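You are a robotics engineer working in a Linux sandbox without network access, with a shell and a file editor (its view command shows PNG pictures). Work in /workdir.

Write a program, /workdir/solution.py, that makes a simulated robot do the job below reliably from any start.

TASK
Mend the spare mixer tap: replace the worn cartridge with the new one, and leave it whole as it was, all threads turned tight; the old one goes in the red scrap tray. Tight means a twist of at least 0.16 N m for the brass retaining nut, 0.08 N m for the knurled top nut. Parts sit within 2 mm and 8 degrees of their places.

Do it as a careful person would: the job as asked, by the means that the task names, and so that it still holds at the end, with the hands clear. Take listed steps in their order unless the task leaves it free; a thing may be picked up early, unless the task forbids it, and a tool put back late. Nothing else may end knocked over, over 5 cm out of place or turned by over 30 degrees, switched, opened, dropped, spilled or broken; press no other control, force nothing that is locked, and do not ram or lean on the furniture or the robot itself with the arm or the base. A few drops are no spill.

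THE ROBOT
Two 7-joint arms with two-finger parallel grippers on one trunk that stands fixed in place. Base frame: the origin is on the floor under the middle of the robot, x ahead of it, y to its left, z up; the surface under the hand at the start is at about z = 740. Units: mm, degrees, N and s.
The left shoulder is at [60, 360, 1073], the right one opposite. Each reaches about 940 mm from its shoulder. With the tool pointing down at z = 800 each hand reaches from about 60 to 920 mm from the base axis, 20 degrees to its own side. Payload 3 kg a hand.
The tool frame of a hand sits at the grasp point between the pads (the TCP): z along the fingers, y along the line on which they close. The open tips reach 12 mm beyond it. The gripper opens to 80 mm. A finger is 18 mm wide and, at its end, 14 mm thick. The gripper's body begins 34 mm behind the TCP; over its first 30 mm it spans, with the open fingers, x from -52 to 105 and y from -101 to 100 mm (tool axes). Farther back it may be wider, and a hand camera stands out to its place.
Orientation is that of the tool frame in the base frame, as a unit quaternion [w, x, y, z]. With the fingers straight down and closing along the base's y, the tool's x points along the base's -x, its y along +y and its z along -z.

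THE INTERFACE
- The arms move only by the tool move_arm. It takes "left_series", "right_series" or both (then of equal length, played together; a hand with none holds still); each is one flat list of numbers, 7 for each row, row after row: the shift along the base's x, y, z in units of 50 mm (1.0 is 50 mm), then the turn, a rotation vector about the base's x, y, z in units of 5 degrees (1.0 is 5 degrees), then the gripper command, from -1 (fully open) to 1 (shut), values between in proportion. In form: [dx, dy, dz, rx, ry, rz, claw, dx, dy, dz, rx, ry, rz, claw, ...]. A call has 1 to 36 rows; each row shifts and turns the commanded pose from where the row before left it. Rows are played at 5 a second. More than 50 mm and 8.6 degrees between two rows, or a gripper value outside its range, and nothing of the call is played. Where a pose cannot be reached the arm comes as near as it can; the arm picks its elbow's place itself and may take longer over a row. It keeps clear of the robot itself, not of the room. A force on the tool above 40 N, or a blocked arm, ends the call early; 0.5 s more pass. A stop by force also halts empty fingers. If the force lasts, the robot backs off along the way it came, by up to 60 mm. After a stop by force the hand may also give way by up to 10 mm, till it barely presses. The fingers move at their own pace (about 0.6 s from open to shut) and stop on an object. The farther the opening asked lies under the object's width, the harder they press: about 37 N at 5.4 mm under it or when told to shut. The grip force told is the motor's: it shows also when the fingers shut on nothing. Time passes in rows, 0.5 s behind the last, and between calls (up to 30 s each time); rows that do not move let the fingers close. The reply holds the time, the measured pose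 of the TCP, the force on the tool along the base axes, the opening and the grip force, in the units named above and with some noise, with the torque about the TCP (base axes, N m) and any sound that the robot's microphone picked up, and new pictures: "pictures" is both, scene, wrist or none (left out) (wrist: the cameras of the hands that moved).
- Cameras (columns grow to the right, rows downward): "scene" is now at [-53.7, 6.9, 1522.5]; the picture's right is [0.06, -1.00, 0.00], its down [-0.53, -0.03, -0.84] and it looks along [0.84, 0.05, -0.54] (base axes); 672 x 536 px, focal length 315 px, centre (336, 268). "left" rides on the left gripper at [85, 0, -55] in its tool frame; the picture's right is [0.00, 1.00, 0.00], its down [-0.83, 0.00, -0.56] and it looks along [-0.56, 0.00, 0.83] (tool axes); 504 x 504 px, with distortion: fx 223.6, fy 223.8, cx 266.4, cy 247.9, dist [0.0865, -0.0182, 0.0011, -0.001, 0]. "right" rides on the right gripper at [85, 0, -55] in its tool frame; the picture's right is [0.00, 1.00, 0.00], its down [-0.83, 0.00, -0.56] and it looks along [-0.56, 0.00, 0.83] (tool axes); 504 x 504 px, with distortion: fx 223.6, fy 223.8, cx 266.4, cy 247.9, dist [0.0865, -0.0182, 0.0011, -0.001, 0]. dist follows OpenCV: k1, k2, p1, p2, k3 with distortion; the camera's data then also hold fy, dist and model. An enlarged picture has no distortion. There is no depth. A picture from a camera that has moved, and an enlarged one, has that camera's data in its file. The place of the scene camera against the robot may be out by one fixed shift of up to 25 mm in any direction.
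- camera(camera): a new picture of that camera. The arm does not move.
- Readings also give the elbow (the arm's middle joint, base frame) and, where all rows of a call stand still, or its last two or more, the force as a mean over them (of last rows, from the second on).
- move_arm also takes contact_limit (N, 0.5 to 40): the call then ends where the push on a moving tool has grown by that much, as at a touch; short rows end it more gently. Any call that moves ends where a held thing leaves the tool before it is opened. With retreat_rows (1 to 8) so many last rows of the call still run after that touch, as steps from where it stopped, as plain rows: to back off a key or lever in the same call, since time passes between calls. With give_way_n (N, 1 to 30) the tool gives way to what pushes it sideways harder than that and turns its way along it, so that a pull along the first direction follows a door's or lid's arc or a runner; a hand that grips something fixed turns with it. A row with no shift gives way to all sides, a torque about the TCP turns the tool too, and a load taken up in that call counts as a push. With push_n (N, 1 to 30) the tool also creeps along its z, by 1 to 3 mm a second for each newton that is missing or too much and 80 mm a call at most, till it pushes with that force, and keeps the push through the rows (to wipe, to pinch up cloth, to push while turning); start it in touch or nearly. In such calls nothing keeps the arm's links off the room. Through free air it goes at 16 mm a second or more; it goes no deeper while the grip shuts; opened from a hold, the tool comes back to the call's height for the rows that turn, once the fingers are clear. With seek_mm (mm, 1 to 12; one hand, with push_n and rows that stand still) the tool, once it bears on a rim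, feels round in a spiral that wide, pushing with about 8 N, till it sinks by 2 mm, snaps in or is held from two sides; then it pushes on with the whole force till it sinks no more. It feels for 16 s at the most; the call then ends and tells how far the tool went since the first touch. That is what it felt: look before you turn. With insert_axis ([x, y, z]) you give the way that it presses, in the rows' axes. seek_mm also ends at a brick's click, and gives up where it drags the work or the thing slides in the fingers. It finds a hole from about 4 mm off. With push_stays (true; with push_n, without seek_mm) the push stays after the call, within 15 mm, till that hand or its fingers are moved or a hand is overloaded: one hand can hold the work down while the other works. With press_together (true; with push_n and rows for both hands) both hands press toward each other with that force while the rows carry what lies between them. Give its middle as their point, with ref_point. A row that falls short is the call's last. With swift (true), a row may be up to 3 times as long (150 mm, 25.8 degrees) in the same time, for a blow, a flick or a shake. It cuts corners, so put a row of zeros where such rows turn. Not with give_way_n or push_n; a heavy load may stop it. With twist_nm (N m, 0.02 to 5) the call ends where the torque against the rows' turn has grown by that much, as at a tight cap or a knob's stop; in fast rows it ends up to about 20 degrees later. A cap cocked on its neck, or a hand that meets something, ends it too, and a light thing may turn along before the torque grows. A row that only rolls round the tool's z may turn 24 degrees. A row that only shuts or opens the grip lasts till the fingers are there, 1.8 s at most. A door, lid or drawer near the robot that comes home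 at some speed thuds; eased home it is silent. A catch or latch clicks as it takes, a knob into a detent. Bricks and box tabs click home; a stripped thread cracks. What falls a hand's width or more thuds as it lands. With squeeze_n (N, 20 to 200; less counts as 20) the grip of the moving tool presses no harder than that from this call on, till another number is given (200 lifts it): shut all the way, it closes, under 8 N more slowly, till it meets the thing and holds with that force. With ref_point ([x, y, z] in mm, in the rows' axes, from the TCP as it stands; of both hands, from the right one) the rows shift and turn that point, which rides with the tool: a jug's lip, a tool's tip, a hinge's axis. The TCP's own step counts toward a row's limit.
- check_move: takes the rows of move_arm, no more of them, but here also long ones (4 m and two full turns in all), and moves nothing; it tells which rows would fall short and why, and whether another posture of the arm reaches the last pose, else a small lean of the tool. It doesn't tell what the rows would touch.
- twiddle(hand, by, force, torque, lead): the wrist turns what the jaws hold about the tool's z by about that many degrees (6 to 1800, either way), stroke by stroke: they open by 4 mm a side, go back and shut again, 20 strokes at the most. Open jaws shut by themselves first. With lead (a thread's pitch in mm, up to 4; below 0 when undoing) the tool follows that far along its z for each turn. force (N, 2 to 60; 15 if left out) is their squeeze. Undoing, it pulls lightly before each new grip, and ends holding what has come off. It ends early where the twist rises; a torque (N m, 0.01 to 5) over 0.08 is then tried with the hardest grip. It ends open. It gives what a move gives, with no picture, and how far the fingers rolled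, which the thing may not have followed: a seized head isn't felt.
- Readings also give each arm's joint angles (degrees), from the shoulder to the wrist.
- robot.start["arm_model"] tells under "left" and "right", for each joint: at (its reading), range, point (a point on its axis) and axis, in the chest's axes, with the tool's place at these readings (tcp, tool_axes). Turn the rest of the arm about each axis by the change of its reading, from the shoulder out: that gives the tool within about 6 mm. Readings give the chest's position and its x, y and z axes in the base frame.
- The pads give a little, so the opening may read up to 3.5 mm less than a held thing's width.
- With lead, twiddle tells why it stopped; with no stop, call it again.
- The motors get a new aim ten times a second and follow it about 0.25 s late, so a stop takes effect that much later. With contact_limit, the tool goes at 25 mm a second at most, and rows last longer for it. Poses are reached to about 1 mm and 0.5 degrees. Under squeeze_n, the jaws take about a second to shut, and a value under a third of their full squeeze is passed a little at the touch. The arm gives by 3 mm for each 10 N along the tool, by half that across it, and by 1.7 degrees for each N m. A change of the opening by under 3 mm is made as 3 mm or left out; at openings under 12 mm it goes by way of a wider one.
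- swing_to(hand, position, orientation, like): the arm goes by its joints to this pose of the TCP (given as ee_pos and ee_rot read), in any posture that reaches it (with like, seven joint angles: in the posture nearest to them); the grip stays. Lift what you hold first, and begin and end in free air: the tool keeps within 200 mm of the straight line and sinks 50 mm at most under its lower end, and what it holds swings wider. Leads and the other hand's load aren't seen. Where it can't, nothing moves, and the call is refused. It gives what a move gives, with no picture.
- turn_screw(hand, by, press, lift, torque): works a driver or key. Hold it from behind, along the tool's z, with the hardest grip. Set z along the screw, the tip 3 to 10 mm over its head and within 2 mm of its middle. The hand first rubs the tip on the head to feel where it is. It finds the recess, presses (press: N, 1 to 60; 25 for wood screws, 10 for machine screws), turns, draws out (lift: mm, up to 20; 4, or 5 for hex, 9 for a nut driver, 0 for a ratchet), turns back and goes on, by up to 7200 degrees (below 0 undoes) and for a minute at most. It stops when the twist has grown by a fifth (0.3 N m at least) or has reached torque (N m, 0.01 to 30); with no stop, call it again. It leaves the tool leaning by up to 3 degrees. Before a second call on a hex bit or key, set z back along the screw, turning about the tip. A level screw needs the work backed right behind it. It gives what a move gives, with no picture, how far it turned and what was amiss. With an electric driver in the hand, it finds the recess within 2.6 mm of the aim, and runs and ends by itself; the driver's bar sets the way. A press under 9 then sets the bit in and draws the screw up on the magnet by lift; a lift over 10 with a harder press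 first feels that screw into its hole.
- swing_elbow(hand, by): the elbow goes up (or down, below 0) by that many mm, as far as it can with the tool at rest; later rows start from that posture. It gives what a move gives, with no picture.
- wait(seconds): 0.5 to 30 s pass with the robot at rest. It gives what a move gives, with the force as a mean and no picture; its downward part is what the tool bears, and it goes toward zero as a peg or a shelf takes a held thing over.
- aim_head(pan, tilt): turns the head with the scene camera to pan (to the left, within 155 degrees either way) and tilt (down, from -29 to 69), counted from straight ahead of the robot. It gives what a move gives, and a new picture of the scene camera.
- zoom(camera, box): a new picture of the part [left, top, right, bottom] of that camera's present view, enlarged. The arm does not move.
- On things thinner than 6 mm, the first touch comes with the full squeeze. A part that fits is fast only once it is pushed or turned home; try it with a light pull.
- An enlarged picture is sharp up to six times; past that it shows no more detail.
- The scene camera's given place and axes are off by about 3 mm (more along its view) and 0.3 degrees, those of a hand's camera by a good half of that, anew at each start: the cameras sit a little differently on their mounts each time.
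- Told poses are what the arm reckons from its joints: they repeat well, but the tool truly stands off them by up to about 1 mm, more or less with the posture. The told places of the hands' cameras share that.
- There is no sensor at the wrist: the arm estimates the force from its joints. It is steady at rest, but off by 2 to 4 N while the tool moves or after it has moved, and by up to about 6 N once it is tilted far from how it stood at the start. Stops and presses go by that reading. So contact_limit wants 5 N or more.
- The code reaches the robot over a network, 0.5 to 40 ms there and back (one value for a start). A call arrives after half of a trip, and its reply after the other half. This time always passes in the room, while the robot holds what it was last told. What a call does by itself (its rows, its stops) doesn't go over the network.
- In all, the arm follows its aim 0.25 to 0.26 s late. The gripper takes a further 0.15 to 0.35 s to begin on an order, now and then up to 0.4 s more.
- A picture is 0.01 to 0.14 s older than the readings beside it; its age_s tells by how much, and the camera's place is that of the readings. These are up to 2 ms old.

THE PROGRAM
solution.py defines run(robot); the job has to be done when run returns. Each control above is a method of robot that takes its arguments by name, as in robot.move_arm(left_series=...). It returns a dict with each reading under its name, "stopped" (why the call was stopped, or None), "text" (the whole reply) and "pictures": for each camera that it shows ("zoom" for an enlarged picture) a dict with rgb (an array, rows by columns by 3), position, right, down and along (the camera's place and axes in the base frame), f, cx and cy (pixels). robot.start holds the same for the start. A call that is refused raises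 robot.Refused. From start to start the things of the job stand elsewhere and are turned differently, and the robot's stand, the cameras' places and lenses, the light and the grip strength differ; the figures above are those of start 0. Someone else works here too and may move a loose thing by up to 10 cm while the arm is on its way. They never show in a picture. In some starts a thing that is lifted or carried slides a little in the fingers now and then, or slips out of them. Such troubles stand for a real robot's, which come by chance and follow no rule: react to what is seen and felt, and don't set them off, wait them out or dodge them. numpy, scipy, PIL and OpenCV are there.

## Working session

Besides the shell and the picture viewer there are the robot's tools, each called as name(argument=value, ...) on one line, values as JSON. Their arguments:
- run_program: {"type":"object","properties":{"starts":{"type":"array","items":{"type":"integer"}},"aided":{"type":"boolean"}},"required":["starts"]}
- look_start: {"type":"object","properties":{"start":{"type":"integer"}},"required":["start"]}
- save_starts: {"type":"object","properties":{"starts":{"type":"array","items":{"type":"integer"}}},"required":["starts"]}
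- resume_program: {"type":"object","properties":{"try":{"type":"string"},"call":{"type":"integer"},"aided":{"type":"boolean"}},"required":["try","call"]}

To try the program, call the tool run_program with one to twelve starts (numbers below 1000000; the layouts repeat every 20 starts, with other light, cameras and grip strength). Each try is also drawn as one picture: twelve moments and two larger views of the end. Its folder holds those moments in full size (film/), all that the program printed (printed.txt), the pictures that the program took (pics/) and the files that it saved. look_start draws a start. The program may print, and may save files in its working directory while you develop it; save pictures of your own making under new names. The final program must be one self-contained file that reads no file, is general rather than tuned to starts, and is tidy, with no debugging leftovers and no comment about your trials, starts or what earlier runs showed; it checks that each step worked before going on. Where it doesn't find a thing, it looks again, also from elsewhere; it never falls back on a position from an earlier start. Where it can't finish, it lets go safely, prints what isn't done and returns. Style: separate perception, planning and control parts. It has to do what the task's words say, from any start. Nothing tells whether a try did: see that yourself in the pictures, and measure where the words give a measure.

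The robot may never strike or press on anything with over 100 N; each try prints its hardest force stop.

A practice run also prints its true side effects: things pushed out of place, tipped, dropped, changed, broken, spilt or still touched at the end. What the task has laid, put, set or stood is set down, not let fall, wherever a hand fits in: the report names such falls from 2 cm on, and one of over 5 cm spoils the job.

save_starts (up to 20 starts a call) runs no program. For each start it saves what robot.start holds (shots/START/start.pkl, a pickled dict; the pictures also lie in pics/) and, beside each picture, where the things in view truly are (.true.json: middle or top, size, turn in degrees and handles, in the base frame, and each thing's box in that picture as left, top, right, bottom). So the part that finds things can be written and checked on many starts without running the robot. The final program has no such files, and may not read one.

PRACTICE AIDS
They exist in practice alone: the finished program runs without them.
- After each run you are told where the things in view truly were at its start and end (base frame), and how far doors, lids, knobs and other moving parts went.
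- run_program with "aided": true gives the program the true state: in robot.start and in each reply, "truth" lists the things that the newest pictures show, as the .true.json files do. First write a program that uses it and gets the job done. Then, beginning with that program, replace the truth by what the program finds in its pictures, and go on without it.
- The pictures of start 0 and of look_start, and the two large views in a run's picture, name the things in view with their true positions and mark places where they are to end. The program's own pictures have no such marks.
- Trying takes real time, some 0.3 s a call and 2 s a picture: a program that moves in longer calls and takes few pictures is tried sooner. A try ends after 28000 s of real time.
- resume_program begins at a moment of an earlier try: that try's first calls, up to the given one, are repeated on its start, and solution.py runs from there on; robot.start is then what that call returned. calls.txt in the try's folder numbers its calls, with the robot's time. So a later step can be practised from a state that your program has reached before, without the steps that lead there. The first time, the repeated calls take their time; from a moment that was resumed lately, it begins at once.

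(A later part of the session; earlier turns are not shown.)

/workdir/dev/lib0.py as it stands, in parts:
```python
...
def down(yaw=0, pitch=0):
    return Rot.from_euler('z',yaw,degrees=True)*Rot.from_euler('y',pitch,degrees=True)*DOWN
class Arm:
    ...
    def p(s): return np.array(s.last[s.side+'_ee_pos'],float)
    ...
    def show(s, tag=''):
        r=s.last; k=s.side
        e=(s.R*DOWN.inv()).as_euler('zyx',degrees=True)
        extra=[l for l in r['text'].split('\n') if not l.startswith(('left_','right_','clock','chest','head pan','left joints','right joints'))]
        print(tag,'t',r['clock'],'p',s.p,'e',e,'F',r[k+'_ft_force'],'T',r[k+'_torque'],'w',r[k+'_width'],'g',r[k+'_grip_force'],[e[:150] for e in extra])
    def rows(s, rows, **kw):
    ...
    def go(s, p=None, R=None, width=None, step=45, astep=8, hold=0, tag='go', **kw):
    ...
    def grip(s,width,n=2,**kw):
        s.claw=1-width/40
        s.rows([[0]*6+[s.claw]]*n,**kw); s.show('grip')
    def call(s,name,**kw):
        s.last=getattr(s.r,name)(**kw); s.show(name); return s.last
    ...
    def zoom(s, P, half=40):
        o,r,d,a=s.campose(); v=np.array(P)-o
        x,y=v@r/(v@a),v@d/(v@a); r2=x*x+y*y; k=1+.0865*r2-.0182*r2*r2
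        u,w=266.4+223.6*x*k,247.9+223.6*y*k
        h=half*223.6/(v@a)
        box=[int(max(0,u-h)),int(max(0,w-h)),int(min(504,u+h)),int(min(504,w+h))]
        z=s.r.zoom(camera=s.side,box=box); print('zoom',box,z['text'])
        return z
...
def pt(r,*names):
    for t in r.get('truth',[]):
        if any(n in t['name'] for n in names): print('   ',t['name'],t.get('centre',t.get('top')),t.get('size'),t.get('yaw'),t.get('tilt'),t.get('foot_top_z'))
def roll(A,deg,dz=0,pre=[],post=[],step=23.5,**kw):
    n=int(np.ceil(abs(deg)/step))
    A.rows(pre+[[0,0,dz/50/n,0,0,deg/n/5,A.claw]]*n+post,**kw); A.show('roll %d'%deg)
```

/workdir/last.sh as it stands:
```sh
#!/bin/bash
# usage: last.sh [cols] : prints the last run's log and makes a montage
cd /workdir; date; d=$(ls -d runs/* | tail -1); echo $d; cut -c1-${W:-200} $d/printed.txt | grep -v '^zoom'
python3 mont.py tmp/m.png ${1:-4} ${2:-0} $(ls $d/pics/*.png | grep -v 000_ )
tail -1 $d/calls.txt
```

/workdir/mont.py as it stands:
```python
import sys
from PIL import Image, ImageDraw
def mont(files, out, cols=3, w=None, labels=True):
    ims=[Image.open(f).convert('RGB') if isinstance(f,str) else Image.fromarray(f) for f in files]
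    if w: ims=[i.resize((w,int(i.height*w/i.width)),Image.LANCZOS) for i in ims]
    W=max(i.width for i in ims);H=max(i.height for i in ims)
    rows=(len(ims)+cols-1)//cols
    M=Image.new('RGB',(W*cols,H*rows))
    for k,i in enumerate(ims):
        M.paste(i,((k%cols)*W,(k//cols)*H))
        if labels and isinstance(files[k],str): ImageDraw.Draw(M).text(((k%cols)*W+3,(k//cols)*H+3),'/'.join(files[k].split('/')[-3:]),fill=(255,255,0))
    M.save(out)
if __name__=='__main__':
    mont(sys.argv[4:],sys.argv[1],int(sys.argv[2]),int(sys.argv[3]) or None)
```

```bash
cd /workdir; W=150 ./last.sh 5 400
```

```text
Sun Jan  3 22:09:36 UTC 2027
runs/007_start0
go t 212.5 p [823.3 118.1 930.3] e [-2.98 -0.23 -0.01] F [0.5, 0.4, -0.5] T [-0.03, 0.18, 0.13] w 57.0 g 0.0 []
go t 213.8 p [823.9 118.9 880.8] e [-2.98 -0.23  0.11] F [1.1, 0.8, 0.0] T [-0.15, -0.11, 0.1] w 57.0 g 0.1 []
roll -180 t 215.9 p [824.1 118.8 881.2] e [176.56  -0.23  -0.12] F [0.9, 0.8, -0.1] T [-0.24, -0.03, 0.25] w 57.0 g 0.0 []
grip t 217.7 p [824.1 118.5 881.6] e [177.02  -0.22  -0.23] F [0.2, -1.9, -0.8] T [-0.17, 0.0, 0.23] w 37.5 g 37.3 []
roll 3 t 218.9 p [824.1 118.5 881.6] e [179.66  -0.23  -0.23] F [1.4, -0.6, -0.8] T [-0.07, 0.14, 0.04] w 37.5 g 37.0 []
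roll 3 t 220.0 p [824.1 118.5 881.6] e [-177.25   -0.23   -0.22] F [0.7, 0.8, -0.6] T [-0.1, 0.08, 0.24] w 37.5 g 36.7 []
roll 3 t 221.1 p [824.1 118.5 881.7] e [-174.38   -0.24   -0.22] F [1.5, 0.1, 0.0] T [-0.1, 0.11, 0.36] w 37.5 g 36.8 []
roll 3 t 222.2 p [824.1 118.5 881.7] e [-171.05   -0.25   -0.21] F [0.6, 0.4, -1.0] T [-0.09, 0.12, 0.2] w 37.5 g 37.7 []
roll 228 t 224.7 p [824.3 118.4 882.3] e [57.23  0.1  -0.05] F [3.6, -3.2, -1.5] T [-0.04, 0.03, 0.32] w 37.5 g 37.2 []
pull t 225.5 p [824.3 118.4 882.3] e [57.13  0.26 -0.01] F [1.8, -1.2, -6.6] T [-0.1, -0.06, 0.33] w 37.5 g 36.9 []
    spare mixer tap [813.0, 119.0, 803.0] [160.0, 192.0, 128.0] -93.0 0 [739.0, 867.0]
    brass retaining nut [824.0, 118.0, 872.0] [39.0, 44.0, 17.0] 147.0 0 [863.0, 880.0]
    worn cartridge [824.0, 118.0, 867.0] [35.0, 35.0, 82.0] -93.0 0 [825.0, 908.0]
grip t 227.3 p [824.4 118.4 882.5] e [56.97  0.26 -0.01] F [0.7, 0.1, -0.9] T [-0.2, 0.06, 0.22] w 56.4 g 0.1 []
roll -240 t 230.2 p [823.8 118.9 881.7] e [177.02  -0.11  -0.12] F [-0.6, 0.9, -0.5] T [-0.3, -0.21, 0.36] w 56.4 g 0.1 []
grip t 231.8 p [823.8 118.5 881.9] e [177.02  -0.11  -0.12] F [-0.5, 1.0, -0.2] T [-0.29, -0.21, 0.23] w 37.5 g 36.5 []
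roll 240 t 234.5 p [824.4 118.7 882.5] e [57.23  0.2  -0.11] F [-0.2, 0.0, -0.6] T [-0.1, -0.12, 0.15] w 37.5 g 36.3 []
pull t 235.2 p [824.5 118.7 882.5] e [57.13  0.2  -0.11] F [0.0, -0.5, -5.3] T [-0.11, -0.14, 0.15] w 37.5 g 37.1 []
    spare mixer tap [813.0, 119.0, 803.0] [160.0, 192.0, 128.0] -93.0 0 [739.0, 867.0]
    brass retaining nut [824.0, 118.0, 873.0] [39.0, 44.0, 17.0] 27.0 0 [864.0, 881.0]
    worn cartridge [824.0, 118.0, 867.0] [35.0, 35.0, 82.0] -93.0 0 [825.0, 908.0]
grip t 236.9 p [824.4 118.5 884. ] e [57.13  0.15 -0.21] F [0.4, 0.2, 0.7] T [-0.04, 0.06, 0.09] w 56.4 g 0.0 []
roll -240 t 239.8 p [824.3 119.  883.4] e [176.91  -0.11  -0.23] F [0.3, 0.5, 0.4] T [-0.17, -0.08, 0.2] w 56.4 g 0.0 []
grip t 241.7 p [824.2 118.3 883.2] e [177.25  -0.11  -0.23] F [-0.2, -0.4, 0.1] T [-0.16, 0.0, 0.12] w 37.5 g 37.0 []
roll 240 t 244.5 p [824.5 118.6 884.1] e [57.13  0.26 -0.01] F [0.7, 0.2, 0.9] T [0.02, 0.11, 0.16] w 37.5 g 37.3 []
pull t 245.2 p [824.5 118.6 884.1] e [57.13  0.26 -0.01] F [0.9, -0.3, -4.9] T [0.02, 0.06, 0.19] w 37.5 g 36.8 []
    spare mixer tap [813.0, 119.0, 803.0] [160.0, 192.0, 128.0] -93.0 0 [739.0, 867.0]
    brass retaining nut [824.0, 118.0, 874.0] [39.0, 44.0, 17.0] -93.0 0 [865.0, 882.0]
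    worn cartridge [824.0, 118.0, 867.0] [35.0, 35.0, 82.0] -93.0 0 [825.0, 908.0]
grip t 247.1 p [824.6 118.5 884.3] e [57.13  0.26 -0.01] F [0.4, -0.3, 0.3] T [-0.02, 0.1, 0.19] w 56.4 g 0.1 []
roll -240 t 249.9 p [824.3 118.6 884.5] e [176.91   0.11   0.12] F [0.0, 1.2, -0.2] T [-0.15, -0.16, 0.22] w 56.4 g 0.1 []
grip t 251.5 p [824.1 118.5 884.3] e [177.02   0.11   0.12] F [0.2, -0.3, -1.0] T [0.11, -0.02, 0.2] w 37.5 g 36.4 []
roll 240 t 254.2 p [824.5 118.8 885.4] e [57.23 -0.1   0.05] F [0.4, 0.6, -0.5] T [-0.18, -0.06, -0.04] w 37.5 g 36.5 []
pull t 254.9 p [824.5 118.8 885.4] e [56.97 -0.05 -0.1 ] F [0.7, 0.3, -2.7] T [-0.18, -0.14, -0.03] w 37.5 g 36.9 []
    spare mixer tap [813.0, 119.0, 803.0] [160.0, 192.0, 128.0] -93.0 0 [739.0, 867.0]
    brass retaining nut [824.0, 118.0, 875.0] [39.0, 44.0, 17.0] 147.0 0 [866.0, 883.0]
    worn cartridge [824.0, 118.0, 867.0] [35.0, 35.0, 82.0] -93.0 0 [825.0, 908.0]
go t 256.3 p [824.8 119.2 885. ] e [56.97 -0.15  0.21] F [1.9, 0.0, -12.8] T [-0.07, -0.19, 0.41] w 37.5 g 36.9 ["stopped in row 4 (left hand): the fo
roll -60 t 257.4 p [824.9 119.  884.8] e [-2.86 -0.23 -0.01] F [2.6, -1.7, -12.1] T [0.15, -0.11, 0.4] w 37.5 g 37.1 []
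    brass retaining nut [825.0, 119.0, 874.0] [39.0, 44.0, 17.0] 87.0 0 [866.0, 883.0]
    worn cartridge [825.0, 119.0, 867.0] [35.0, 35.0, 82.0] -93.0 0 [825.0, 908.0]
go t 260.6 p [701.  479.9 941.9] e [-2.75  0.11  0.12] F [-0.3, 0.3, -25.5] T [-0.19, -0.13, 0.2] w 37.5 g 37.2 []
go t 261.8 p [703.4 481.9 891.3] e [-2.75 -0.45 -0.35] F [-3.6, -0.5, -12.9] T [-0.32, -0.24, 0.26] w 37.5 g 36.8 ['stops so far: 1, the hardest at 52
go t 263.2 p [703.8 482.  891.4] e [-2.64 -0.56 -0.36] F [-1.3, 0.2, -18.7] T [-0.32, -0.26, 0.27] w 37.5 g 36.9 ['stops so far: 1, the hardest at 52 
grip t 265.6 p [702.6 482.1 889.4] e [-2.64 -0.56 -0.36] F [-0.1, 0.4, 0.7] T [-0.09, -0.1, 0.29] w 65.4 g 0.0 ['stops so far: 1, the hardest at 52 N'
go t 266.5 p [704.8 483.5 880.1] e [-2.64 -0.68 -0.36] F [-0.1, 0.6, 2.5] T [-0.27, -0.05, 0.3] w 65.4 g 0.0 ['stops so far: 2, the hardest at 80 N', 
go t 267.4 p [703.9 483.4 943.3] e [-2.64 -0.68 -0.36] F [-0.2, 0.1, -1.0] T [-0.23, -0.31, 0.18] w 65.4 g 0.1 ['stops so far: 2, the hardest at 80 N'
go t 269.9 p [828.3 121.9 943.1] e [-2.52 -0.68 -0.24] F [-0.2, 0.7, -0.2] T [0.06, -0.07, 0.29] w 40.6 g 0.1 ['stops so far: 2, the hardest at 80 N']
go t 271.5 p [828.2 121.7 879.9] e [-2.64 -0.68 -0.36] F [0.1, -0.1, -0.1] T [-0.11, -0.07, 0.32] w 40.6 g 0.1 ['stops so far: 2, the hardest at 80 N'
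grip t 272.6 p [828.4 121.7 879.9] e [-2.64 -0.68 -0.36] F [-0.2, 0.3, -0.2] T [-0.08, -0.01, 0.25] w 0.0 g 25.1 ['stops so far: 2, the hardest at 80 
go t 273.4 p [828.4 121.9 882.1] e [-2.64 -0.68 -0.36] F [0.4, 0.6, -0.5] T [-0.21, 0.09, 0.12] w 0.0 g 25.3 ['stops so far: 2, the hardest at 80 N']
go t 274.1 p [828.4 121.7 884.2] e [-2.64 -0.68 -0.36] F [-0.3, 0.9, -0.4] T [-0.24, 0.04, 0.07] w 0.0 g 26.1 ['stops so far: 2, the hardest at 80 N']
go t 274.8 p [828.5 121.9 886.2] e [-2.64 -0.68 -0.36] F [1.0, 0.3, -0.3] T [-0.12, 0.27, 0.11] w 0.0 g 25.7 ['stops so far: 2, the hardest at 80 N']
go t 275.5 p [828.4 122.  888.8] e [-2.64 -0.68 -0.36] F [1.4, -0.5, 0.0] T [-0.01, 0.03, -0.01] w 0.0 g 25.6 ['stops so far: 2, the hardest at 80 N']
go t 276.2 p [828.3 122.2 889.5] e [-2.64 -0.68 -0.36] F [1.2, -1.0, 0.1] T [-0.1, 0.1, 0.07] w 0.0 g 25.5 ['stops so far: 2, the hardest at 80 N']
go t 278.7 p [828.9 121.9 938.1] e [-2.64 -0.68 -0.36] F [0.9, 1.0, -0.8] T [-0.28, 0.23, 0.16] w 0.0 g 25.4 ['stops so far: 2, the hardest at 80 N']
    spare mixer tap [696.0, 478.0, 809.0] [160.0, 192.0, 128.0] -85.0 5 [737.0, 882.0]
go t 280.6 p [769.3 122.2 938.2] e [-2.64 -0.68 -0.36] F [-0.5, 0.0, -0.6] T [-0.2, -0.2, 0.24] w 0.0 g 25.4 ['stops so far: 2, the hardest at 80 N']
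go t 284.4 p [737.  -20.6 914.7] e [80.19 -0.73  0.91] F [-4.0, -4.4, 3.4] T [0.38, -0.27, -0.03] w 80.0 g 0.2 ['right hand out of reach, approached a
go t 286.3 p [735.  -16.4 914.8] e [80.02 -0.28 50.09] F [0.1, 0.5, -2.4] T [0.28, 0.02, -0.1] w 80.0 g 0.0 ['stops so far: 2, the hardest at 80 N']
    worn cartridge [701.0, 478.0, 873.0] [35.0, 35.0, 82.0] -85.0 5 [831.0, 916.0]
go t 289.5 p [ 634.4  -98.2 1014.1] e [-10.44  -0.11  -0.01] F [-0.5, 3.0, 0.2] T [-0.34, 0.18, 0.03] w 80.0 g 0.1 ['stops so far: 2, the hardest at 8
go t 290.4 p [809.6 181.1 938.8] e [-2.64 -0.56 -0.47] F [0.1, -1.1, -0.6] T [-0.06, -0.12, 0.17] w 0.0 g 25.5 ['stops so far: 2, the hardest at 80 N'
143 290.4 s zoom
```

View /workdir/tmp/m.png

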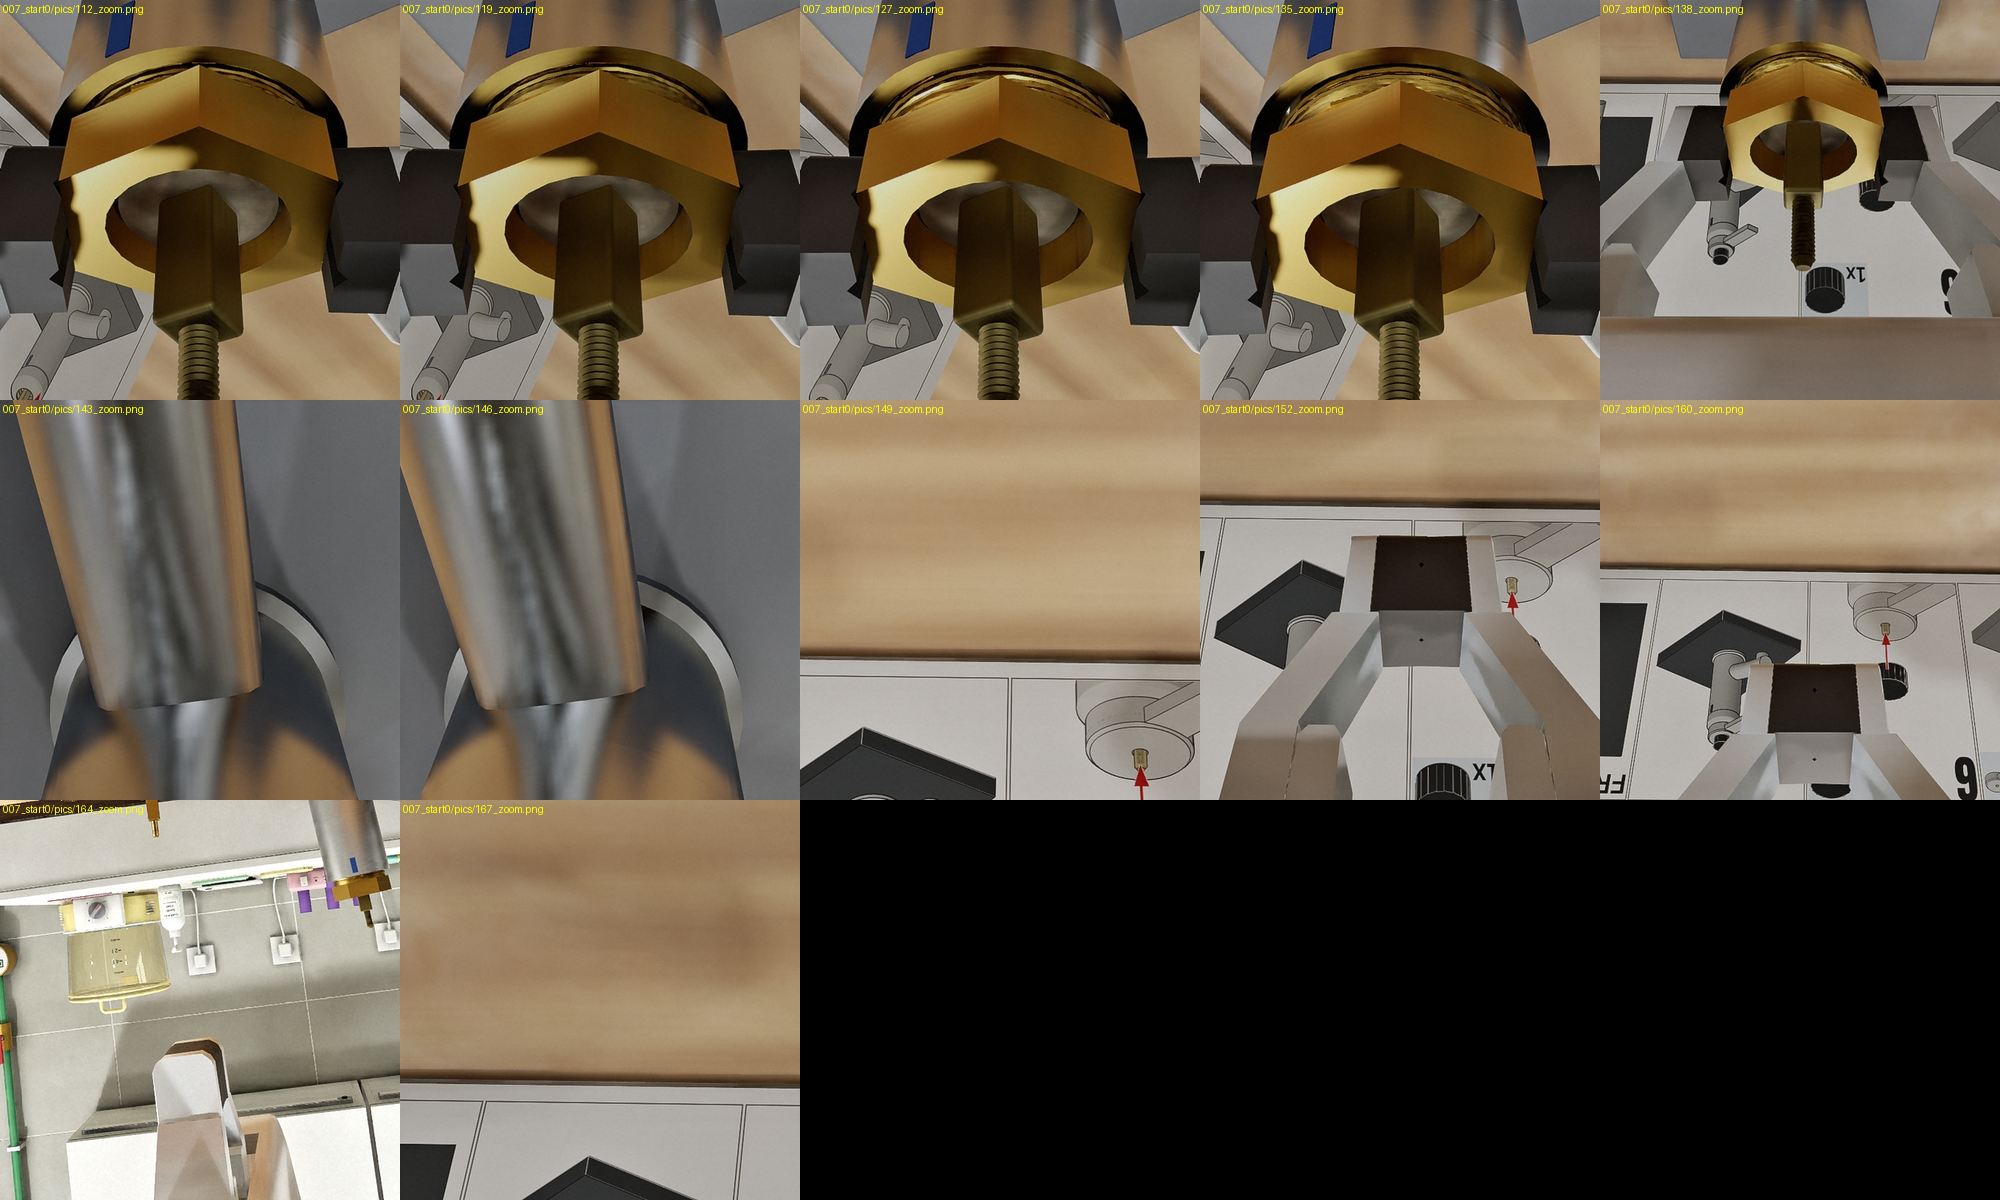

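```bash
cd /workdir; grep -n ' 254\.' runs/007_start0/calls.txt; cat > dev/t1.py <<'EOF'
def run(robot):
    L=Arm(robot,'left'); A=np.array([824.0,118.0,739.]); z0=739
    up=lambda z: np.array([0,0,z])
    L.grip(56,1)
    for i in range(8):
        roll(L,-120)
        L.grip(0,1,squeeze_n=40)
        roll(L,120,0.5)
        z=L.p[2]
        L.rows([[0,0,5/50,0,0,0,1]]); L.show('pull')
        if L.p[2]-z>2.5: break
        L.rows([[0,0,-5/50,0,0,0,1]])
        L.grip(56,1)
    r=L.go(A+up(200),step=5,contact_limit=15)
    if r['stopped']: return
    roll(L,-60); pt(L.zoom(A+up(160),45),'brass','worn')
    P=np.array([700,480,z0])
    L.go(P+up(200)); L.go(P+up(30)); L.go(P+up(8),step=1,contact_limit=5); pt(L.zoom(P+up(7),40),'brass')
    L.grip(65,1); L.go(P+up(50)); pt(L.zoom(P+[0,0,7],40),'brass')
    L.go(P+up(205)); L.go(A+up(205),down(-3),width=40); pt(L.zoom(A+up(145),35),'worn')
    L.go(A+up(142),step=15); L.grip(0,1,squeeze_n=40); pt(L.zoom(A+up(145),35),'worn')
    for k in range(5): L.go(A+up(144+2*k))
    r=L.go(A+up(200),step=5,contact_limit=18); pt(L.zoom(A+up(170),50),'worn','mixer')
    if r['stopped']: return
    L.go(A+[-20,60,200]); pt(L.zoom(A+up(120),40),'worn')
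    L.go([720,60,z0+200]); 
    R=Arm(robot,'right'); R.go([640,-180,z0+200],down(60))
    R.go([640,-180,z0+110],down(60,-50)); pt(R.zoom([720,60,z0+175],60),'worn')
    R.go([560,-250,z0+250],down(0))
    P=np.array([620,0,z0])
    L.go(P+up(200)); L.go(P+up(70)); L.go(P+up(40),step=1,contact_limit=5); pt(L.zoom(P+up(30),50),'worn')
    L.grip(65,1); L.go(P+up(110)); pt(L.zoom(P+[0,0,40],60),'worn')
    L.go(P+up(205)); L.go(A+[-20,0,205],down(-3)); L.go(A+[0,0,215],down(-3)); pt(L.zoom(A+up(115),35),'worn')
    roll(L,90); pt(L.zoom(A+up(115),35),'worn'); roll(L,-90)
EOF
cat dev/lib0.py dev/t1.py > solution.py
```

```text
111:111 254.2 s move_arm
112:112 254.9 s move_arm
113:113 254.9 s zoom
```

resume_program(try="007_start0", call=111, aided=true)

```text
start 0: the program ran to its end; ended at 313 s after 49 calls; force stops 0; side effects: none; picture: runs/008_start0/film.png
truly, at the start (base frame, mm): spare mixer tap middle [813.0, 119.0, 803.0], turned -93.0 degrees; new cartridge middle [839.0, 378.0, 785.0], turned -93.0 degrees; tap lever middle [792.0, 120.0, 897.0], turned -93.0 degrees; dome cover middle [824.0, 118.0, 877.0], turned -93.0 degrees; knurled top nut middle [824.0, 118.0, 907.0], turned -93.0 degrees; red scrap tray top [823.0, -185.0, 743.0], turned -68.0 degrees
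truly, at the end (base frame, mm): spare mixer tap middle [813.0, 119.0, 803.0], turned -93.0 degrees; new cartridge middle [839.0, 378.0, 785.0], turned -93.0 degrees; tap lever middle [569.0, 382.0, 751.0], turned -94.0 degrees; brass retaining nut middle [700.0, 480.0, 748.0], turned -153.0 degrees; dome cover middle [599.0, 481.0, 748.0], turned -93.0 degrees; knurled top nut middle [680.0, 261.0, 746.0], turned 43.0 degrees; worn cartridge middle [621.0, 0.0, 781.0], turned -93.0 degrees; red scrap tray top [823.0, -185.0, 743.0], turned -68.0 degrees; leaflet middle [1048.0, 106.0, 872.0], turned -93.0 degrees; spares tray middle [839.0, 378.0, 748.0], turned -93.0 degrees; scrap tray middle [823.0, -185.0, 752.0], turned -68.0 degrees
.6  59.6 938.8] e [-3.21  0.1   0.35] F [0.7, -0.2, -1.0] T [0.06, 0.09, 0.39] w 24.8 g 36.9 []
go t 292.6 p [ 640.2 -179.7  939.7] e [60.26  0.   -0.  ] F [-1.2, 3.2, -0.1] T [-0.43, -0.01, -0.08] w 80.0 g 0.1 []
go t 295.3 p [ 640.  -178.4  848.7] e [ 69.41 -22.53  45.76] F [-0.1, -0.8, -1.9] T [0.37, 0.07, -0.11] w 80.0 g 0.1 []
zoom [260, 296, 341, 377] 6.30 times; it has an f, cx and cy of its own
    worn cartridge [721.0, 60.0, 924.0] [35.0, 35.0, 82.0] -93.0 0 [883.0, 965.0]
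go t 298.6 p [ 560.6 -249.6  988.9] e [0.   0.   0.34] F [-1.5, 2.7, -1.2] T [-0.32, 0.0, -0.07] w 80.0 g 0.0 []
go t 299.7 p [619.   -0.4 938.9] e [-3.21 -0.01  0.34] F [1.1, 1.9, -1.1] T [-0.08, 0.12, 0.28] w 24.8 g 37.0 []
go t 300.8 p [619.8  -0.6 809.4] e [-3.21 -0.01  0.23] F [-0.3, -1.2, -1.9] T [0.18, 0.03, 0.15] w 24.8 g 37.1 []
go t 304.8 p [619.6  -0.4 794.8] e [-3.21  0.1   0.35] F [0.3, -0.5, 0.3] T [0.1, 0.15, 0.38] w 24.8 g 36.2 ["stopped in row 18 (left hand): the force on the tool changed by as much as was asked; the commanded pose now lies on the row's line, as far along as t"]
zoom [169, 199, 364, 394] 2.63 times; it has an f, cx and cy of its own
    worn cartridge [621.0, 0.0, 781.0] [35.0, 35.0, 82.0] -93.0 0 [739.0, 822.0]
grip t 306.2 p [619.6  -0.4 794.8] e [-3.21  0.1   0.35] F [0.3, -0.6, 0.3] T [0.1, 0.15, 0.37] w 64.8 g 0.1 []
go t 307.1 p [619.   -0.2 848.2] e [-3.21  0.1   0.35] F [0.2, -0.4, -1.2] T [0.05, -0.23, 0.35] w 64.8 g 0.0 []
zoom [177, 161, 354, 338] 2.88 times; it has an f, cx and cy of its own
    worn cartridge [621.0, 0.0, 781.0] [35.0, 35.0, 82.0] -93.0 0 [739.0, 822.0]
go t 308.2 p [619.5  -0.  944.6] e [-3.21  0.1   0.35] F [0.9, 0.9, -1.3] T [-0.19, -0.03, 0.36] w 64.8 g 0.0 []
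go t 309.8 p [803.5 117.6 944.7] e [-3.32  0.23  0.12] F [0.0, 0.0, 1.0] T [0.0, 0.05, 0.34] w 64.8 g 0.0 []
go t 310.6 p [824.  118.1 955.6] e [-3.21 -0.12  0.23] F [-0.4, -0.5, 0.1] T [-0.03, -0.22, 0.23] w 64.8 g 0.0 []
zoom [221, 181, 309, 269] 5.75 times; it has an f, cx and cy of its own
    worn cartridge [621.0, 0.0, 781.0] [35.0, 35.0, 82.0] -93.0 0 [739.0, 822.0]
roll 90 t 311.9 p [823.7 117.4 954.8] e [87.08  0.08  0.08] F [0.1, 0.5, -0.3] T [-0.01, -0.15, 0.21] w 64.8 g 0.0 []
zoom [221, 182, 310, 270] 5.69 times; it has an f, cx and cy of its own
    worn cartridge [621.0, 0.0, 781.0] [35.0, 35.0, 82.0] -93.0 0 [739.0, 822.0]
roll -90 t 313.3 p [823.9 117.9 954.3] e [-3.44 -0.    0.11] F [-0.9, 0.3, 0.2] T [-0.25, -0.1, 0.31] w 64.8 g 0.1 []
```

```bash
cd /workdir; W=150 ./last.sh 5 400 | head -62
```

```text
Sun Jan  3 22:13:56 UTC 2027
runs/008_start0
grip t 255.3 p [824.6 118.6 885.1] e [57.23 -0.05 -0.1 ] F [0.9, 0.8, -0.6] T [-0.16, -0.08, -0.07] w 56.4 g 0.1 []
roll -120 t 257.2 p [824.5 119.  885.7] e [-63.03  -0.16   0.04] F [-0.6, 0.4, -0.5] T [0.06, -0.07, 0.23] w 56.4 g 0.1 []
grip t 259.1 p [824.2 118.7 885.5] e [-63.03  -0.16   0.04] F [-0.5, 0.0, -0.3] T [0.02, -0.1, 0.2] w 37.5 g 37.1 []
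roll 120 t 260.8 p [823.8 118.5 886.2] e [57.23  0.1  -0.05] F [0.4, -1.7, 0.0] T [0.06, -0.19, 0.25] w 37.5 g 36.6 []
pull t 261.5 p [823.9 118.6 890.7] e [57.13  0.26 -0.01] F [-0.4, 0.3, -1.5] T [-0.09, -0.07, 0.07] w 37.5 g 37.4 []
go t 264.0 p [823.1 118.2 938.6] e [57.13  0.26 -0.01] F [0.0, 0.2, -1.4] T [-0.31, -0.08, 0.16] w 37.5 g 36.8 []
roll -60 t 265.6 p [823.5 118.1 938.9] e [-2.75  0.11  0.35] F [-0.3, 0.4, -0.7] T [-0.22, 0.0, 0.26] w 37.5 g 36.6 []
    brass retaining nut [824.0, 118.0, 928.0] [39.0, 44.0, 17.0] -153.0 0 [919.0, 937.0]
    worn cartridge [824.0, 118.0, 867.0] [35.0, 35.0, 82.0] -93.0 0 [825.0, 908.0]
go t 268.0 p [698.4 478.5 939.2] e [-2.86 -0.12  0.11] F [1.1, 0.6, -1.0] T [-0.25, -0.13, 0.24] w 37.5 g 37.3 []
go t 269.5 p [699.2 479.7 768.9] e [-2.86 -0.12  0.23] F [-0.2, 0.5, -1.9] T [-0.03, -0.21, 0.15] w 37.5 g 37.1 []
go t 272.2 p [699.3 479.7 761.4] e [-2.86 -0.12  0.23] F [0.0, 0.0, 0.5] T [-0.01, -0.25, 0.53] w 37.5 g 36.6 ["stopped in row 11 (left hand): the for
    brass retaining nut [700.0, 480.0, 748.0] [39.0, 44.0, 17.0] -153.0 0 [740.0, 757.0]
grip t 273.3 p [699.3 479.7 761.4] e [-2.86 -0.12  0.23] F [0.0, -0.1, 0.7] T [0.0, -0.24, 0.54] w 65.4 g 0.1 []
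go t 274.0 p [698.9 479.7 788.5] e [-2.86 -0.12  0.23] F [0.5, -0.5, -0.4] T [-0.11, -0.17, 0.18] w 65.4 g 0.0 []
    brass retaining nut [700.0, 480.0, 748.0] [39.0, 44.0, 17.0] -153.0 0 [740.0, 757.0]
go t 275.4 p [698.3 479.3 943.7] e [-2.86 -0.12  0.23] F [1.5, 0.2, 0.1] T [-0.11, 0.02, 0.13] w 65.4 g 0.0 []
go t 277.8 p [822.9 118.  944.1] e [-3.21  0.1   0.35] F [0.9, 1.1, -0.6] T [-0.24, 0.08, 0.08] w 40.3 g 0.0 []
    worn cartridge [824.0, 118.0, 867.0] [35.0, 35.0, 82.0] -93.0 0 [825.0, 908.0]
go t 279.4 p [822.8 118.2 881.6] e [-3.21  0.1   0.35] F [0.4, 0.4, 0.7] T [-0.05, -0.06, 0.47] w 40.3 g 0.1 []
grip t 280.5 p [823.  118.3 880.8] e [-3.21  0.1   0.35] F [0.4, 0.5, 0.2] T [0.0, -0.02, 0.37] w 24.8 g 37.1 []
    worn cartridge [824.0, 118.0, 867.0] [35.0, 35.0, 82.0] -93.0 0 [825.0, 908.0]
go t 281.2 p [823.  118.3 880.9] e [-3.21  0.1   0.46] F [0.0, 2.5, -3.9] T [0.01, -0.04, 0.35] w 24.8 g 36.4 []
go t 281.9 p [822.7 118.1 882.1] e [-3.21  0.22  0.35] F [-0.5, 0.6, -8.0] T [0.07, -0.13, 0.36] w 24.8 g 37.0 []
go t 282.7 p [823.2 118.2 885. ] e [-3.21  0.1   0.35] F [0.5, 1.0, -8.3] T [-0.33, -0.08, 0.25] w 24.8 g 36.7 []
go t 283.4 p [822.9 118.2 886.6] e [-3.21  0.1   0.35] F [0.1, 0.8, -8.6] T [-0.26, 0.0, 0.16] w 24.8 g 37.0 []
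go t 284.1 p [823.2 118.3 891.2] e [-3.21  0.1   0.35] F [1.4, -0.2, -6.7] T [-0.05, -0.03, 0.09] w 24.8 g 37.0 []
go t 286.6 p [822.6 117.4 939.3] e [-3.21  0.1   0.35] F [0.1, 0.1, -0.6] T [-0.14, 0.04, 0.08] w 24.8 g 36.8 []
    spare mixer tap [813.0, 119.0, 803.0] [160.0, 192.0, 128.0] -93.0 0 [739.0, 867.0]
    worn cartridge [824.0, 118.0, 925.0] [35.0, 35.0, 82.0] -93.0 0 [884.0, 966.0]
go t 288.4 p [803.6 176.6 939. ] e [-3.21  0.1   0.35] F [-0.4, 0.0, -0.4] T [-0.21, -0.18, 0.35] w 24.8 g 36.8 []
    worn cartridge [805.0, 177.0, 925.0] [35.0, 35.0, 82.0] -93.0 0 [884.0, 966.0]
go t 290.5 p [719.6  59.6 938.8] e [-3.21  0.1   0.35] F [0.7, -0.2, -1.0] T [0.06, 0.09, 0.39] w 24.8 g 36.9 []
go t 292.6 p [ 640.2 -179.7  939.7] e [60.26  0.   -0.  ] F [-1.2, 3.2, -0.1] T [-0.43, -0.01, -0.08] w 80.0 g 0.1 []
go t 295.3 p [ 640.  -178.4  848.7] e [ 69.41 -22.53  45.76] F [-0.1, -0.8, -1.9] T [0.37, 0.07, -0.11] w 80.0 g 0.1 []
    worn cartridge [721.0, 60.0, 924.0] [35.0, 35.0, 82.0] -93.0 0 [883.0, 965.0]
go t 298.6 p [ 560.6 -249.6  988.9] e [0.   0.   0.34] F [-1.5, 2.7, -1.2] T [-0.32, 0.0, -0.07] w 80.0 g 0.0 []
go t 299.7 p [619.   -0.4 938.9] e [-3.21 -0.01  0.34] F [1.1, 1.9, -1.1] T [-0.08, 0.12, 0.28] w 24.8 g 37.0 []
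go t 300.8 p [619.8  -0.6 809.4] e [-3.21 -0.01  0.23] F [-0.3, -1.2, -1.9] T [0.18, 0.03, 0.15] w 24.8 g 37.1 []
go t 304.8 p [619.6  -0.4 794.8] e [-3.21  0.1   0.35] F [0.3, -0.5, 0.3] T [0.1, 0.15, 0.38] w 24.8 g 36.2 ["stopped in row 18 (left hand): the force
    worn cartridge [621.0, 0.0, 781.0] [35.0, 35.0, 82.0] -93.0 0 [739.0, 822.0]
grip t 306.2 p [619.6  -0.4 794.8] e [-3.21  0.1   0.35] F [0.3, -0.6, 0.3] T [0.1, 0.15, 0.37] w 64.8 g 0.1 []
go t 307.1 p [619.   -0.2 848.2] e [-3.21  0.1   0.35] F [0.2, -0.4, -1.2] T [0.05, -0.23, 0.35] w 64.8 g 0.0 []
    worn cartridge [621.0, 0.0, 781.0] [35.0, 35.0, 82.0] -93.0 0 [739.0, 822.0]
go t 308.2 p [619.5  -0.  944.6] e [-3.21  0.1   0.35] F [0.9, 0.9, -1.3] T [-0.19, -0.03, 0.36] w 64.8 g 0.0 []
go t 309.8 p [803.5 117.6 944.7] e [-3.32  0.23  0.12] F [0.0, 0.0, 1.0] T [0.0, 0.05, 0.34] w 64.8 g 0.0 []
go t 310.6 p [824.  118.1 955.6] e [-3.21 -0.12  0.23] F [-0.4, -0.5, 0.1] T [-0.03, -0.22, 0.23] w 64.8 g 0.0 []
    worn cartridge [621.0, 0.0, 781.0] [35.0, 35.0, 82.0] -93.0 0 [739.0, 822.0]
roll 90 t 311.9 p [823.7 117.4 954.8] e [87.08  0.08  0.08] F [0.1, 0.5, -0.3] T [-0.01, -0.15, 0.21] w 64.8 g 0.0 []
    worn cartridge [621.0, 0.0, 781.0] [35.0, 35.0, 82.0] -93.0 0 [739.0, 822.0]
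roll -90 t 313.3 p [823.9 117.9 954.3] e [-3.44 -0.    0.11] F [-0.9, 0.3, 0.2] T [-0.25, -0.1, 0.31] w 64.8 g 0.1 []
160 313.3 s move_arm
```

View /workdir/tmp/m.png

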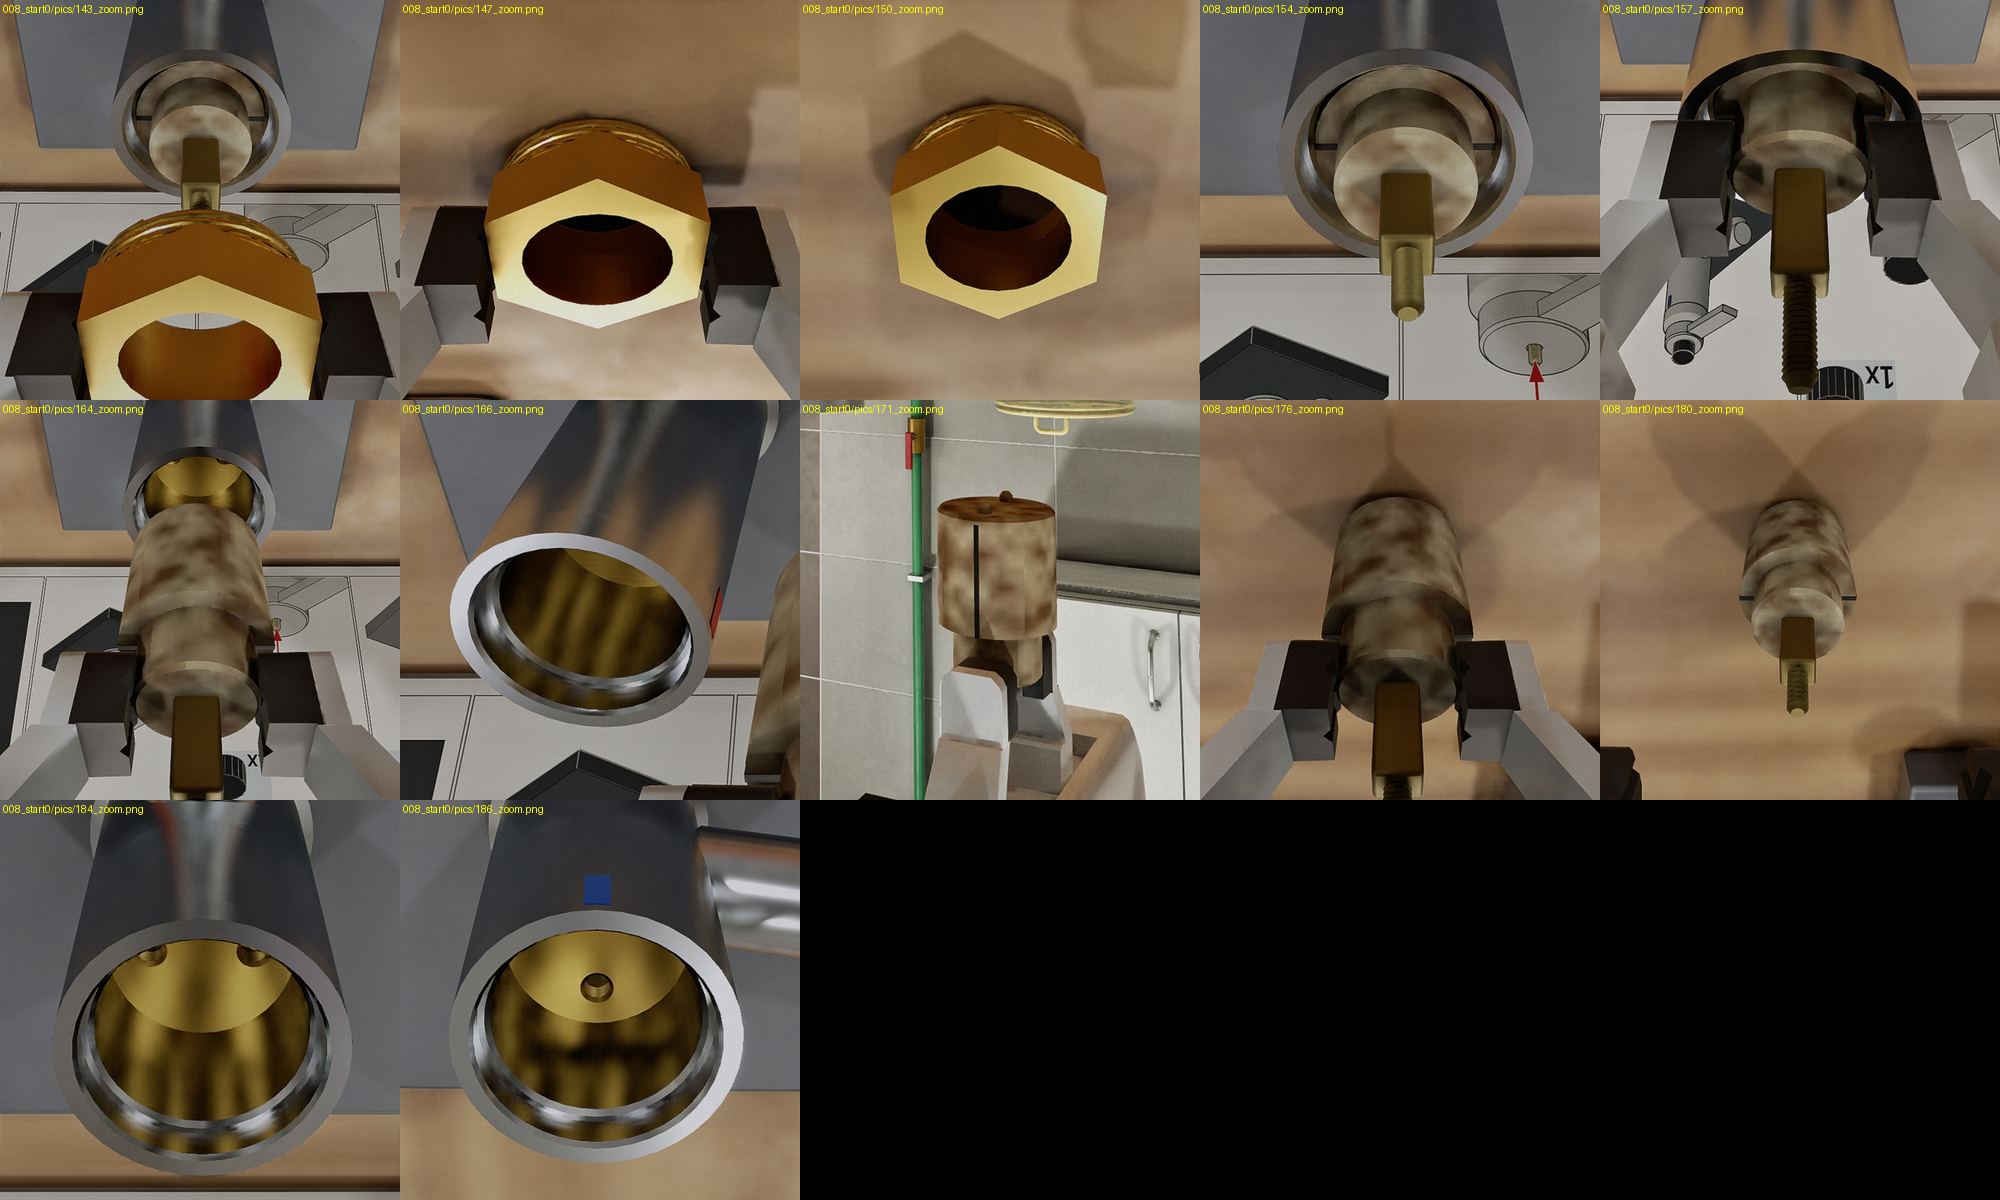

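```bash
cd /workdir; cat > dev/t1.py <<'EOF'
def fine(L,p,R=None):
    L.go(p,R,tag='fine0')
    e=p-L.p
    L.go(L.cp+e,tag='fine1'); L.cp=np.array(p,float)
def run(robot):
    L=Arm(robot,'left'); A=np.array([823.8,118.3,739.]); z0=739
    up=lambda z: np.array([0,0,z])
    C=np.array([839,378,z0])
    L.go(C+[-30,0,190],down(-3),width=44); L.go(C+up(120)); fine(L,C+up(61)); L.grip(0,1,squeeze_n=40); pt(L.zoom(C+up(50),40),'new')
    L.go(C+up(90),step=10); L.go(C+[-15,0,195]); fine(L,A+up(190)); pt(L.zoom(A+up(140),40),'new')
    L.go(A+up(170),step=5,contact_limit=8); pt(L.zoom(A+up(140),40),'new')
    for z in (160,155,150,147,144,142,140,138): L.go(A+up(z),step=5,contact_limit=25)
    pt(L.zoom(A+up(140),40),'new')
    L.go(A+up(142)); L.grip(56,1); L.go(A+up(200))
    P=np.array([699.5,479.8,z0])
    L.go(P+up(200)); fine(L,P+up(19)); L.grip(0,1); L.go(P+up(195)); fine(L,A+up(195)); L.go(A+up(165),step=10); 
    L.go(A+up(140),step=2,contact_limit=6); pt(L.zoom(A+up(140),40),'new','brass')
    roll(L,60); L.go(L.cp-up(2))
    for i in range(6):
        roll(L,-240,-1.0,twist_nm=0.25,step=15)
        pt(L.zoom(A+up(140),30),'brass')
        if L.last['stopped']: break
        L.grip(56,1); roll(L,240); L.grip(0,1)
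    L.call('wait',seconds=.5)
    for k in range(5): roll(L,-2,post=[[0]*6+[1]]*2)
    pt(L.zoom(A+up(140),30),'brass','mixer')
EOF
cat dev/lib0.py dev/t1.py > solution.py
```

```text
(no output)
```

resume_program(try="008_start0", call=160, aided=true)

```text
start 0: the program ran to its end; ended at 363 s after 46 calls; force stops 0; side effects: bt nut is still touched; picture: runs/009_start0/film.png
truly, at the start (base frame, mm): spare mixer tap middle [813.0, 119.0, 803.0], turned -93.0 degrees; new cartridge middle [839.0, 378.0, 785.0], turned -93.0 degrees; tap lever middle [792.0, 120.0, 897.0], turned -93.0 degrees; dome cover middle [824.0, 118.0, 877.0], turned -93.0 degrees; knurled top nut middle [824.0, 118.0, 907.0], turned -93.0 degrees; red scrap tray top [823.0, -185.0, 743.0], turned -68.0 degrees
truly, at the end (base frame, mm): spare mixer tap middle [814.0, 119.0, 803.0], turned -92.0 degrees; new cartridge middle [826.0, 118.0, 871.0], turned -92.0 degrees; tap lever middle [569.0, 382.0, 751.0], turned -94.0 degrees; brass retaining nut middle [825.0, 118.0, 874.0], turned 38.0 degrees; dome cover middle [599.0, 481.0, 748.0], turned -93.0 degrees; knurled top nut middle [680.0, 261.0, 746.0], turned 43.0 degrees; worn cartridge middle [621.0, 0.0, 780.0], turned -93.0 degrees; red scrap tray top [823.0, -185.0, 743.0], turned -68.0 degrees; leaflet middle [1048.0, 106.0, 872.0], turned -93.0 degrees; spares tray middle [839.0, 378.0, 748.0], turned -93.0 degrees; scrap tray middle [823.0, -185.0, 752.0], turned -68.0 degrees
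22] w 37.5 g 36.4 []
fine0 t 344.9 p [823.3 117.8 933.2] e [-2.75  0.23  0.01] F [0.2, 0.0, -1.2] T [-0.04, 0.0, 0.13] w 37.5 g 37.1 []
fine1 t 345.6 p [824.3 119.  933.8] e [-2.75  0.23  0.01] F [0.3, -0.2, -1.4] T [-0.03, 0.04, 0.34] w 37.5 g 37.0 []
go t 346.7 p [824.  118.7 904.2] e [-2.75  0.11  0.  ] F [0.5, -0.7, -1.1] T [0.06, -0.04, 0.17] w 37.5 g 37.1 []
go t 349.5 p [823.5 118.5 884.4] e [-2.75  0.23  0.01] F [-0.9, -0.2, -1.6] T [0.01, -0.1, 0.42] w 37.5 g 37.3 ["stopped in row 12 (left hand): the force on the tool changed by as much as was asked; the commanded pose now lies on the row's line, as far along as t"]
zoom [174, 241, 357, 423] 2.79 times; it has an f, cx and cy of its own
    new cartridge [825.0, 118.0, 871.0] [35.0, 35.0, 82.0] -93.0 0 [830.0, 912.0]
    brass retaining nut [824.0, 119.0, 875.0] [39.0, 44.0, 17.0] -153.0 0 [866.0, 884.0]
roll 60 t 350.7 p [824.5 117.5 884.7] e [57.8   0.1  -0.06] F [4.7, -1.9, -1.4] T [-0.28, -0.15, 0.15] w 37.5 g 36.8 []
go t 351.4 p [824.5 117.5 884.7] e [57.74  0.   -0.  ] F [5.4, -3.2, 1.3] T [-0.23, -0.07, 0.16] w 37.5 g 37.0 []
roll -240 t 356.1 p [825.2 119.1 884.2] e [-101.2    -0.07   -0.09] F [1.7, -1.5, 0.3] T [-0.09, -0.03, 0.32] w 37.5 g 37.6 ['stopped in row 12 (left hand): the torque grew by the amount asked; the commanded pose is now the measured one']
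zoom [195, 265, 331, 402] 3.74 times; it has an f, cx and cy of its own
    brass retaining nut [825.0, 118.0, 874.0] [39.0, 44.0, 17.0] 48.0 0 [866.0, 883.0]
wait t 357.2 p [825.2 119.1 884.2] e [-101.2    -0.07   -0.09] F [1.6, -1.5, -0.2] T [-0.08, -0.03, 0.31] w 37.5 g 36.6 []
roll -2 t 358.3 p [825.3 119.1 884.2] e [-103.24   -0.07   -0.09] F [0.5, -0.5, 0.0] T [-0.13, -0.11, 0.37] w 37.5 g 36.5 []
roll -2 t 359.4 p [825.3 119.1 884.2] e [-105.27   -0.07   -0.09] F [0.3, 0.3, 0.1] T [-0.17, -0.13, 0.21] w 37.5 g 36.6 []
roll -2 t 360.5 p [825.3 119.1 884.2] e [-107.41   -0.07   -0.09] F [2.6, -0.3, -1.1] T [-0.27, 0.06, 0.36] w 37.5 g 37.4 []
roll -2 t 361.6 p [825.4 119.1 884.2] e [-109.63   -0.07   -0.09] F [1.4, 0.0, 0.2] T [-0.08, -0.08, 0.25] w 37.5 g 37.1 []
roll -2 t 362.8 p [825.4 119.  884.2] e [-111.19   -0.06   -0.09] F [0.3, -0.9, 0.0] T [-0.16, -0.18, 0.26] w 37.5 g 37.3 []
zoom [195, 265, 331, 402] 3.74 times; it has an f, cx and cy of its own
    spare mixer tap [814.0, 119.0, 803.0] [160.0, 192.0, 128.0] -92.0 0 [739.0, 867.0]
    brass retaining nut [825.0, 118.0, 874.0] [39.0, 44.0, 17.0] 38.0 0 [866.0, 883.0]
```

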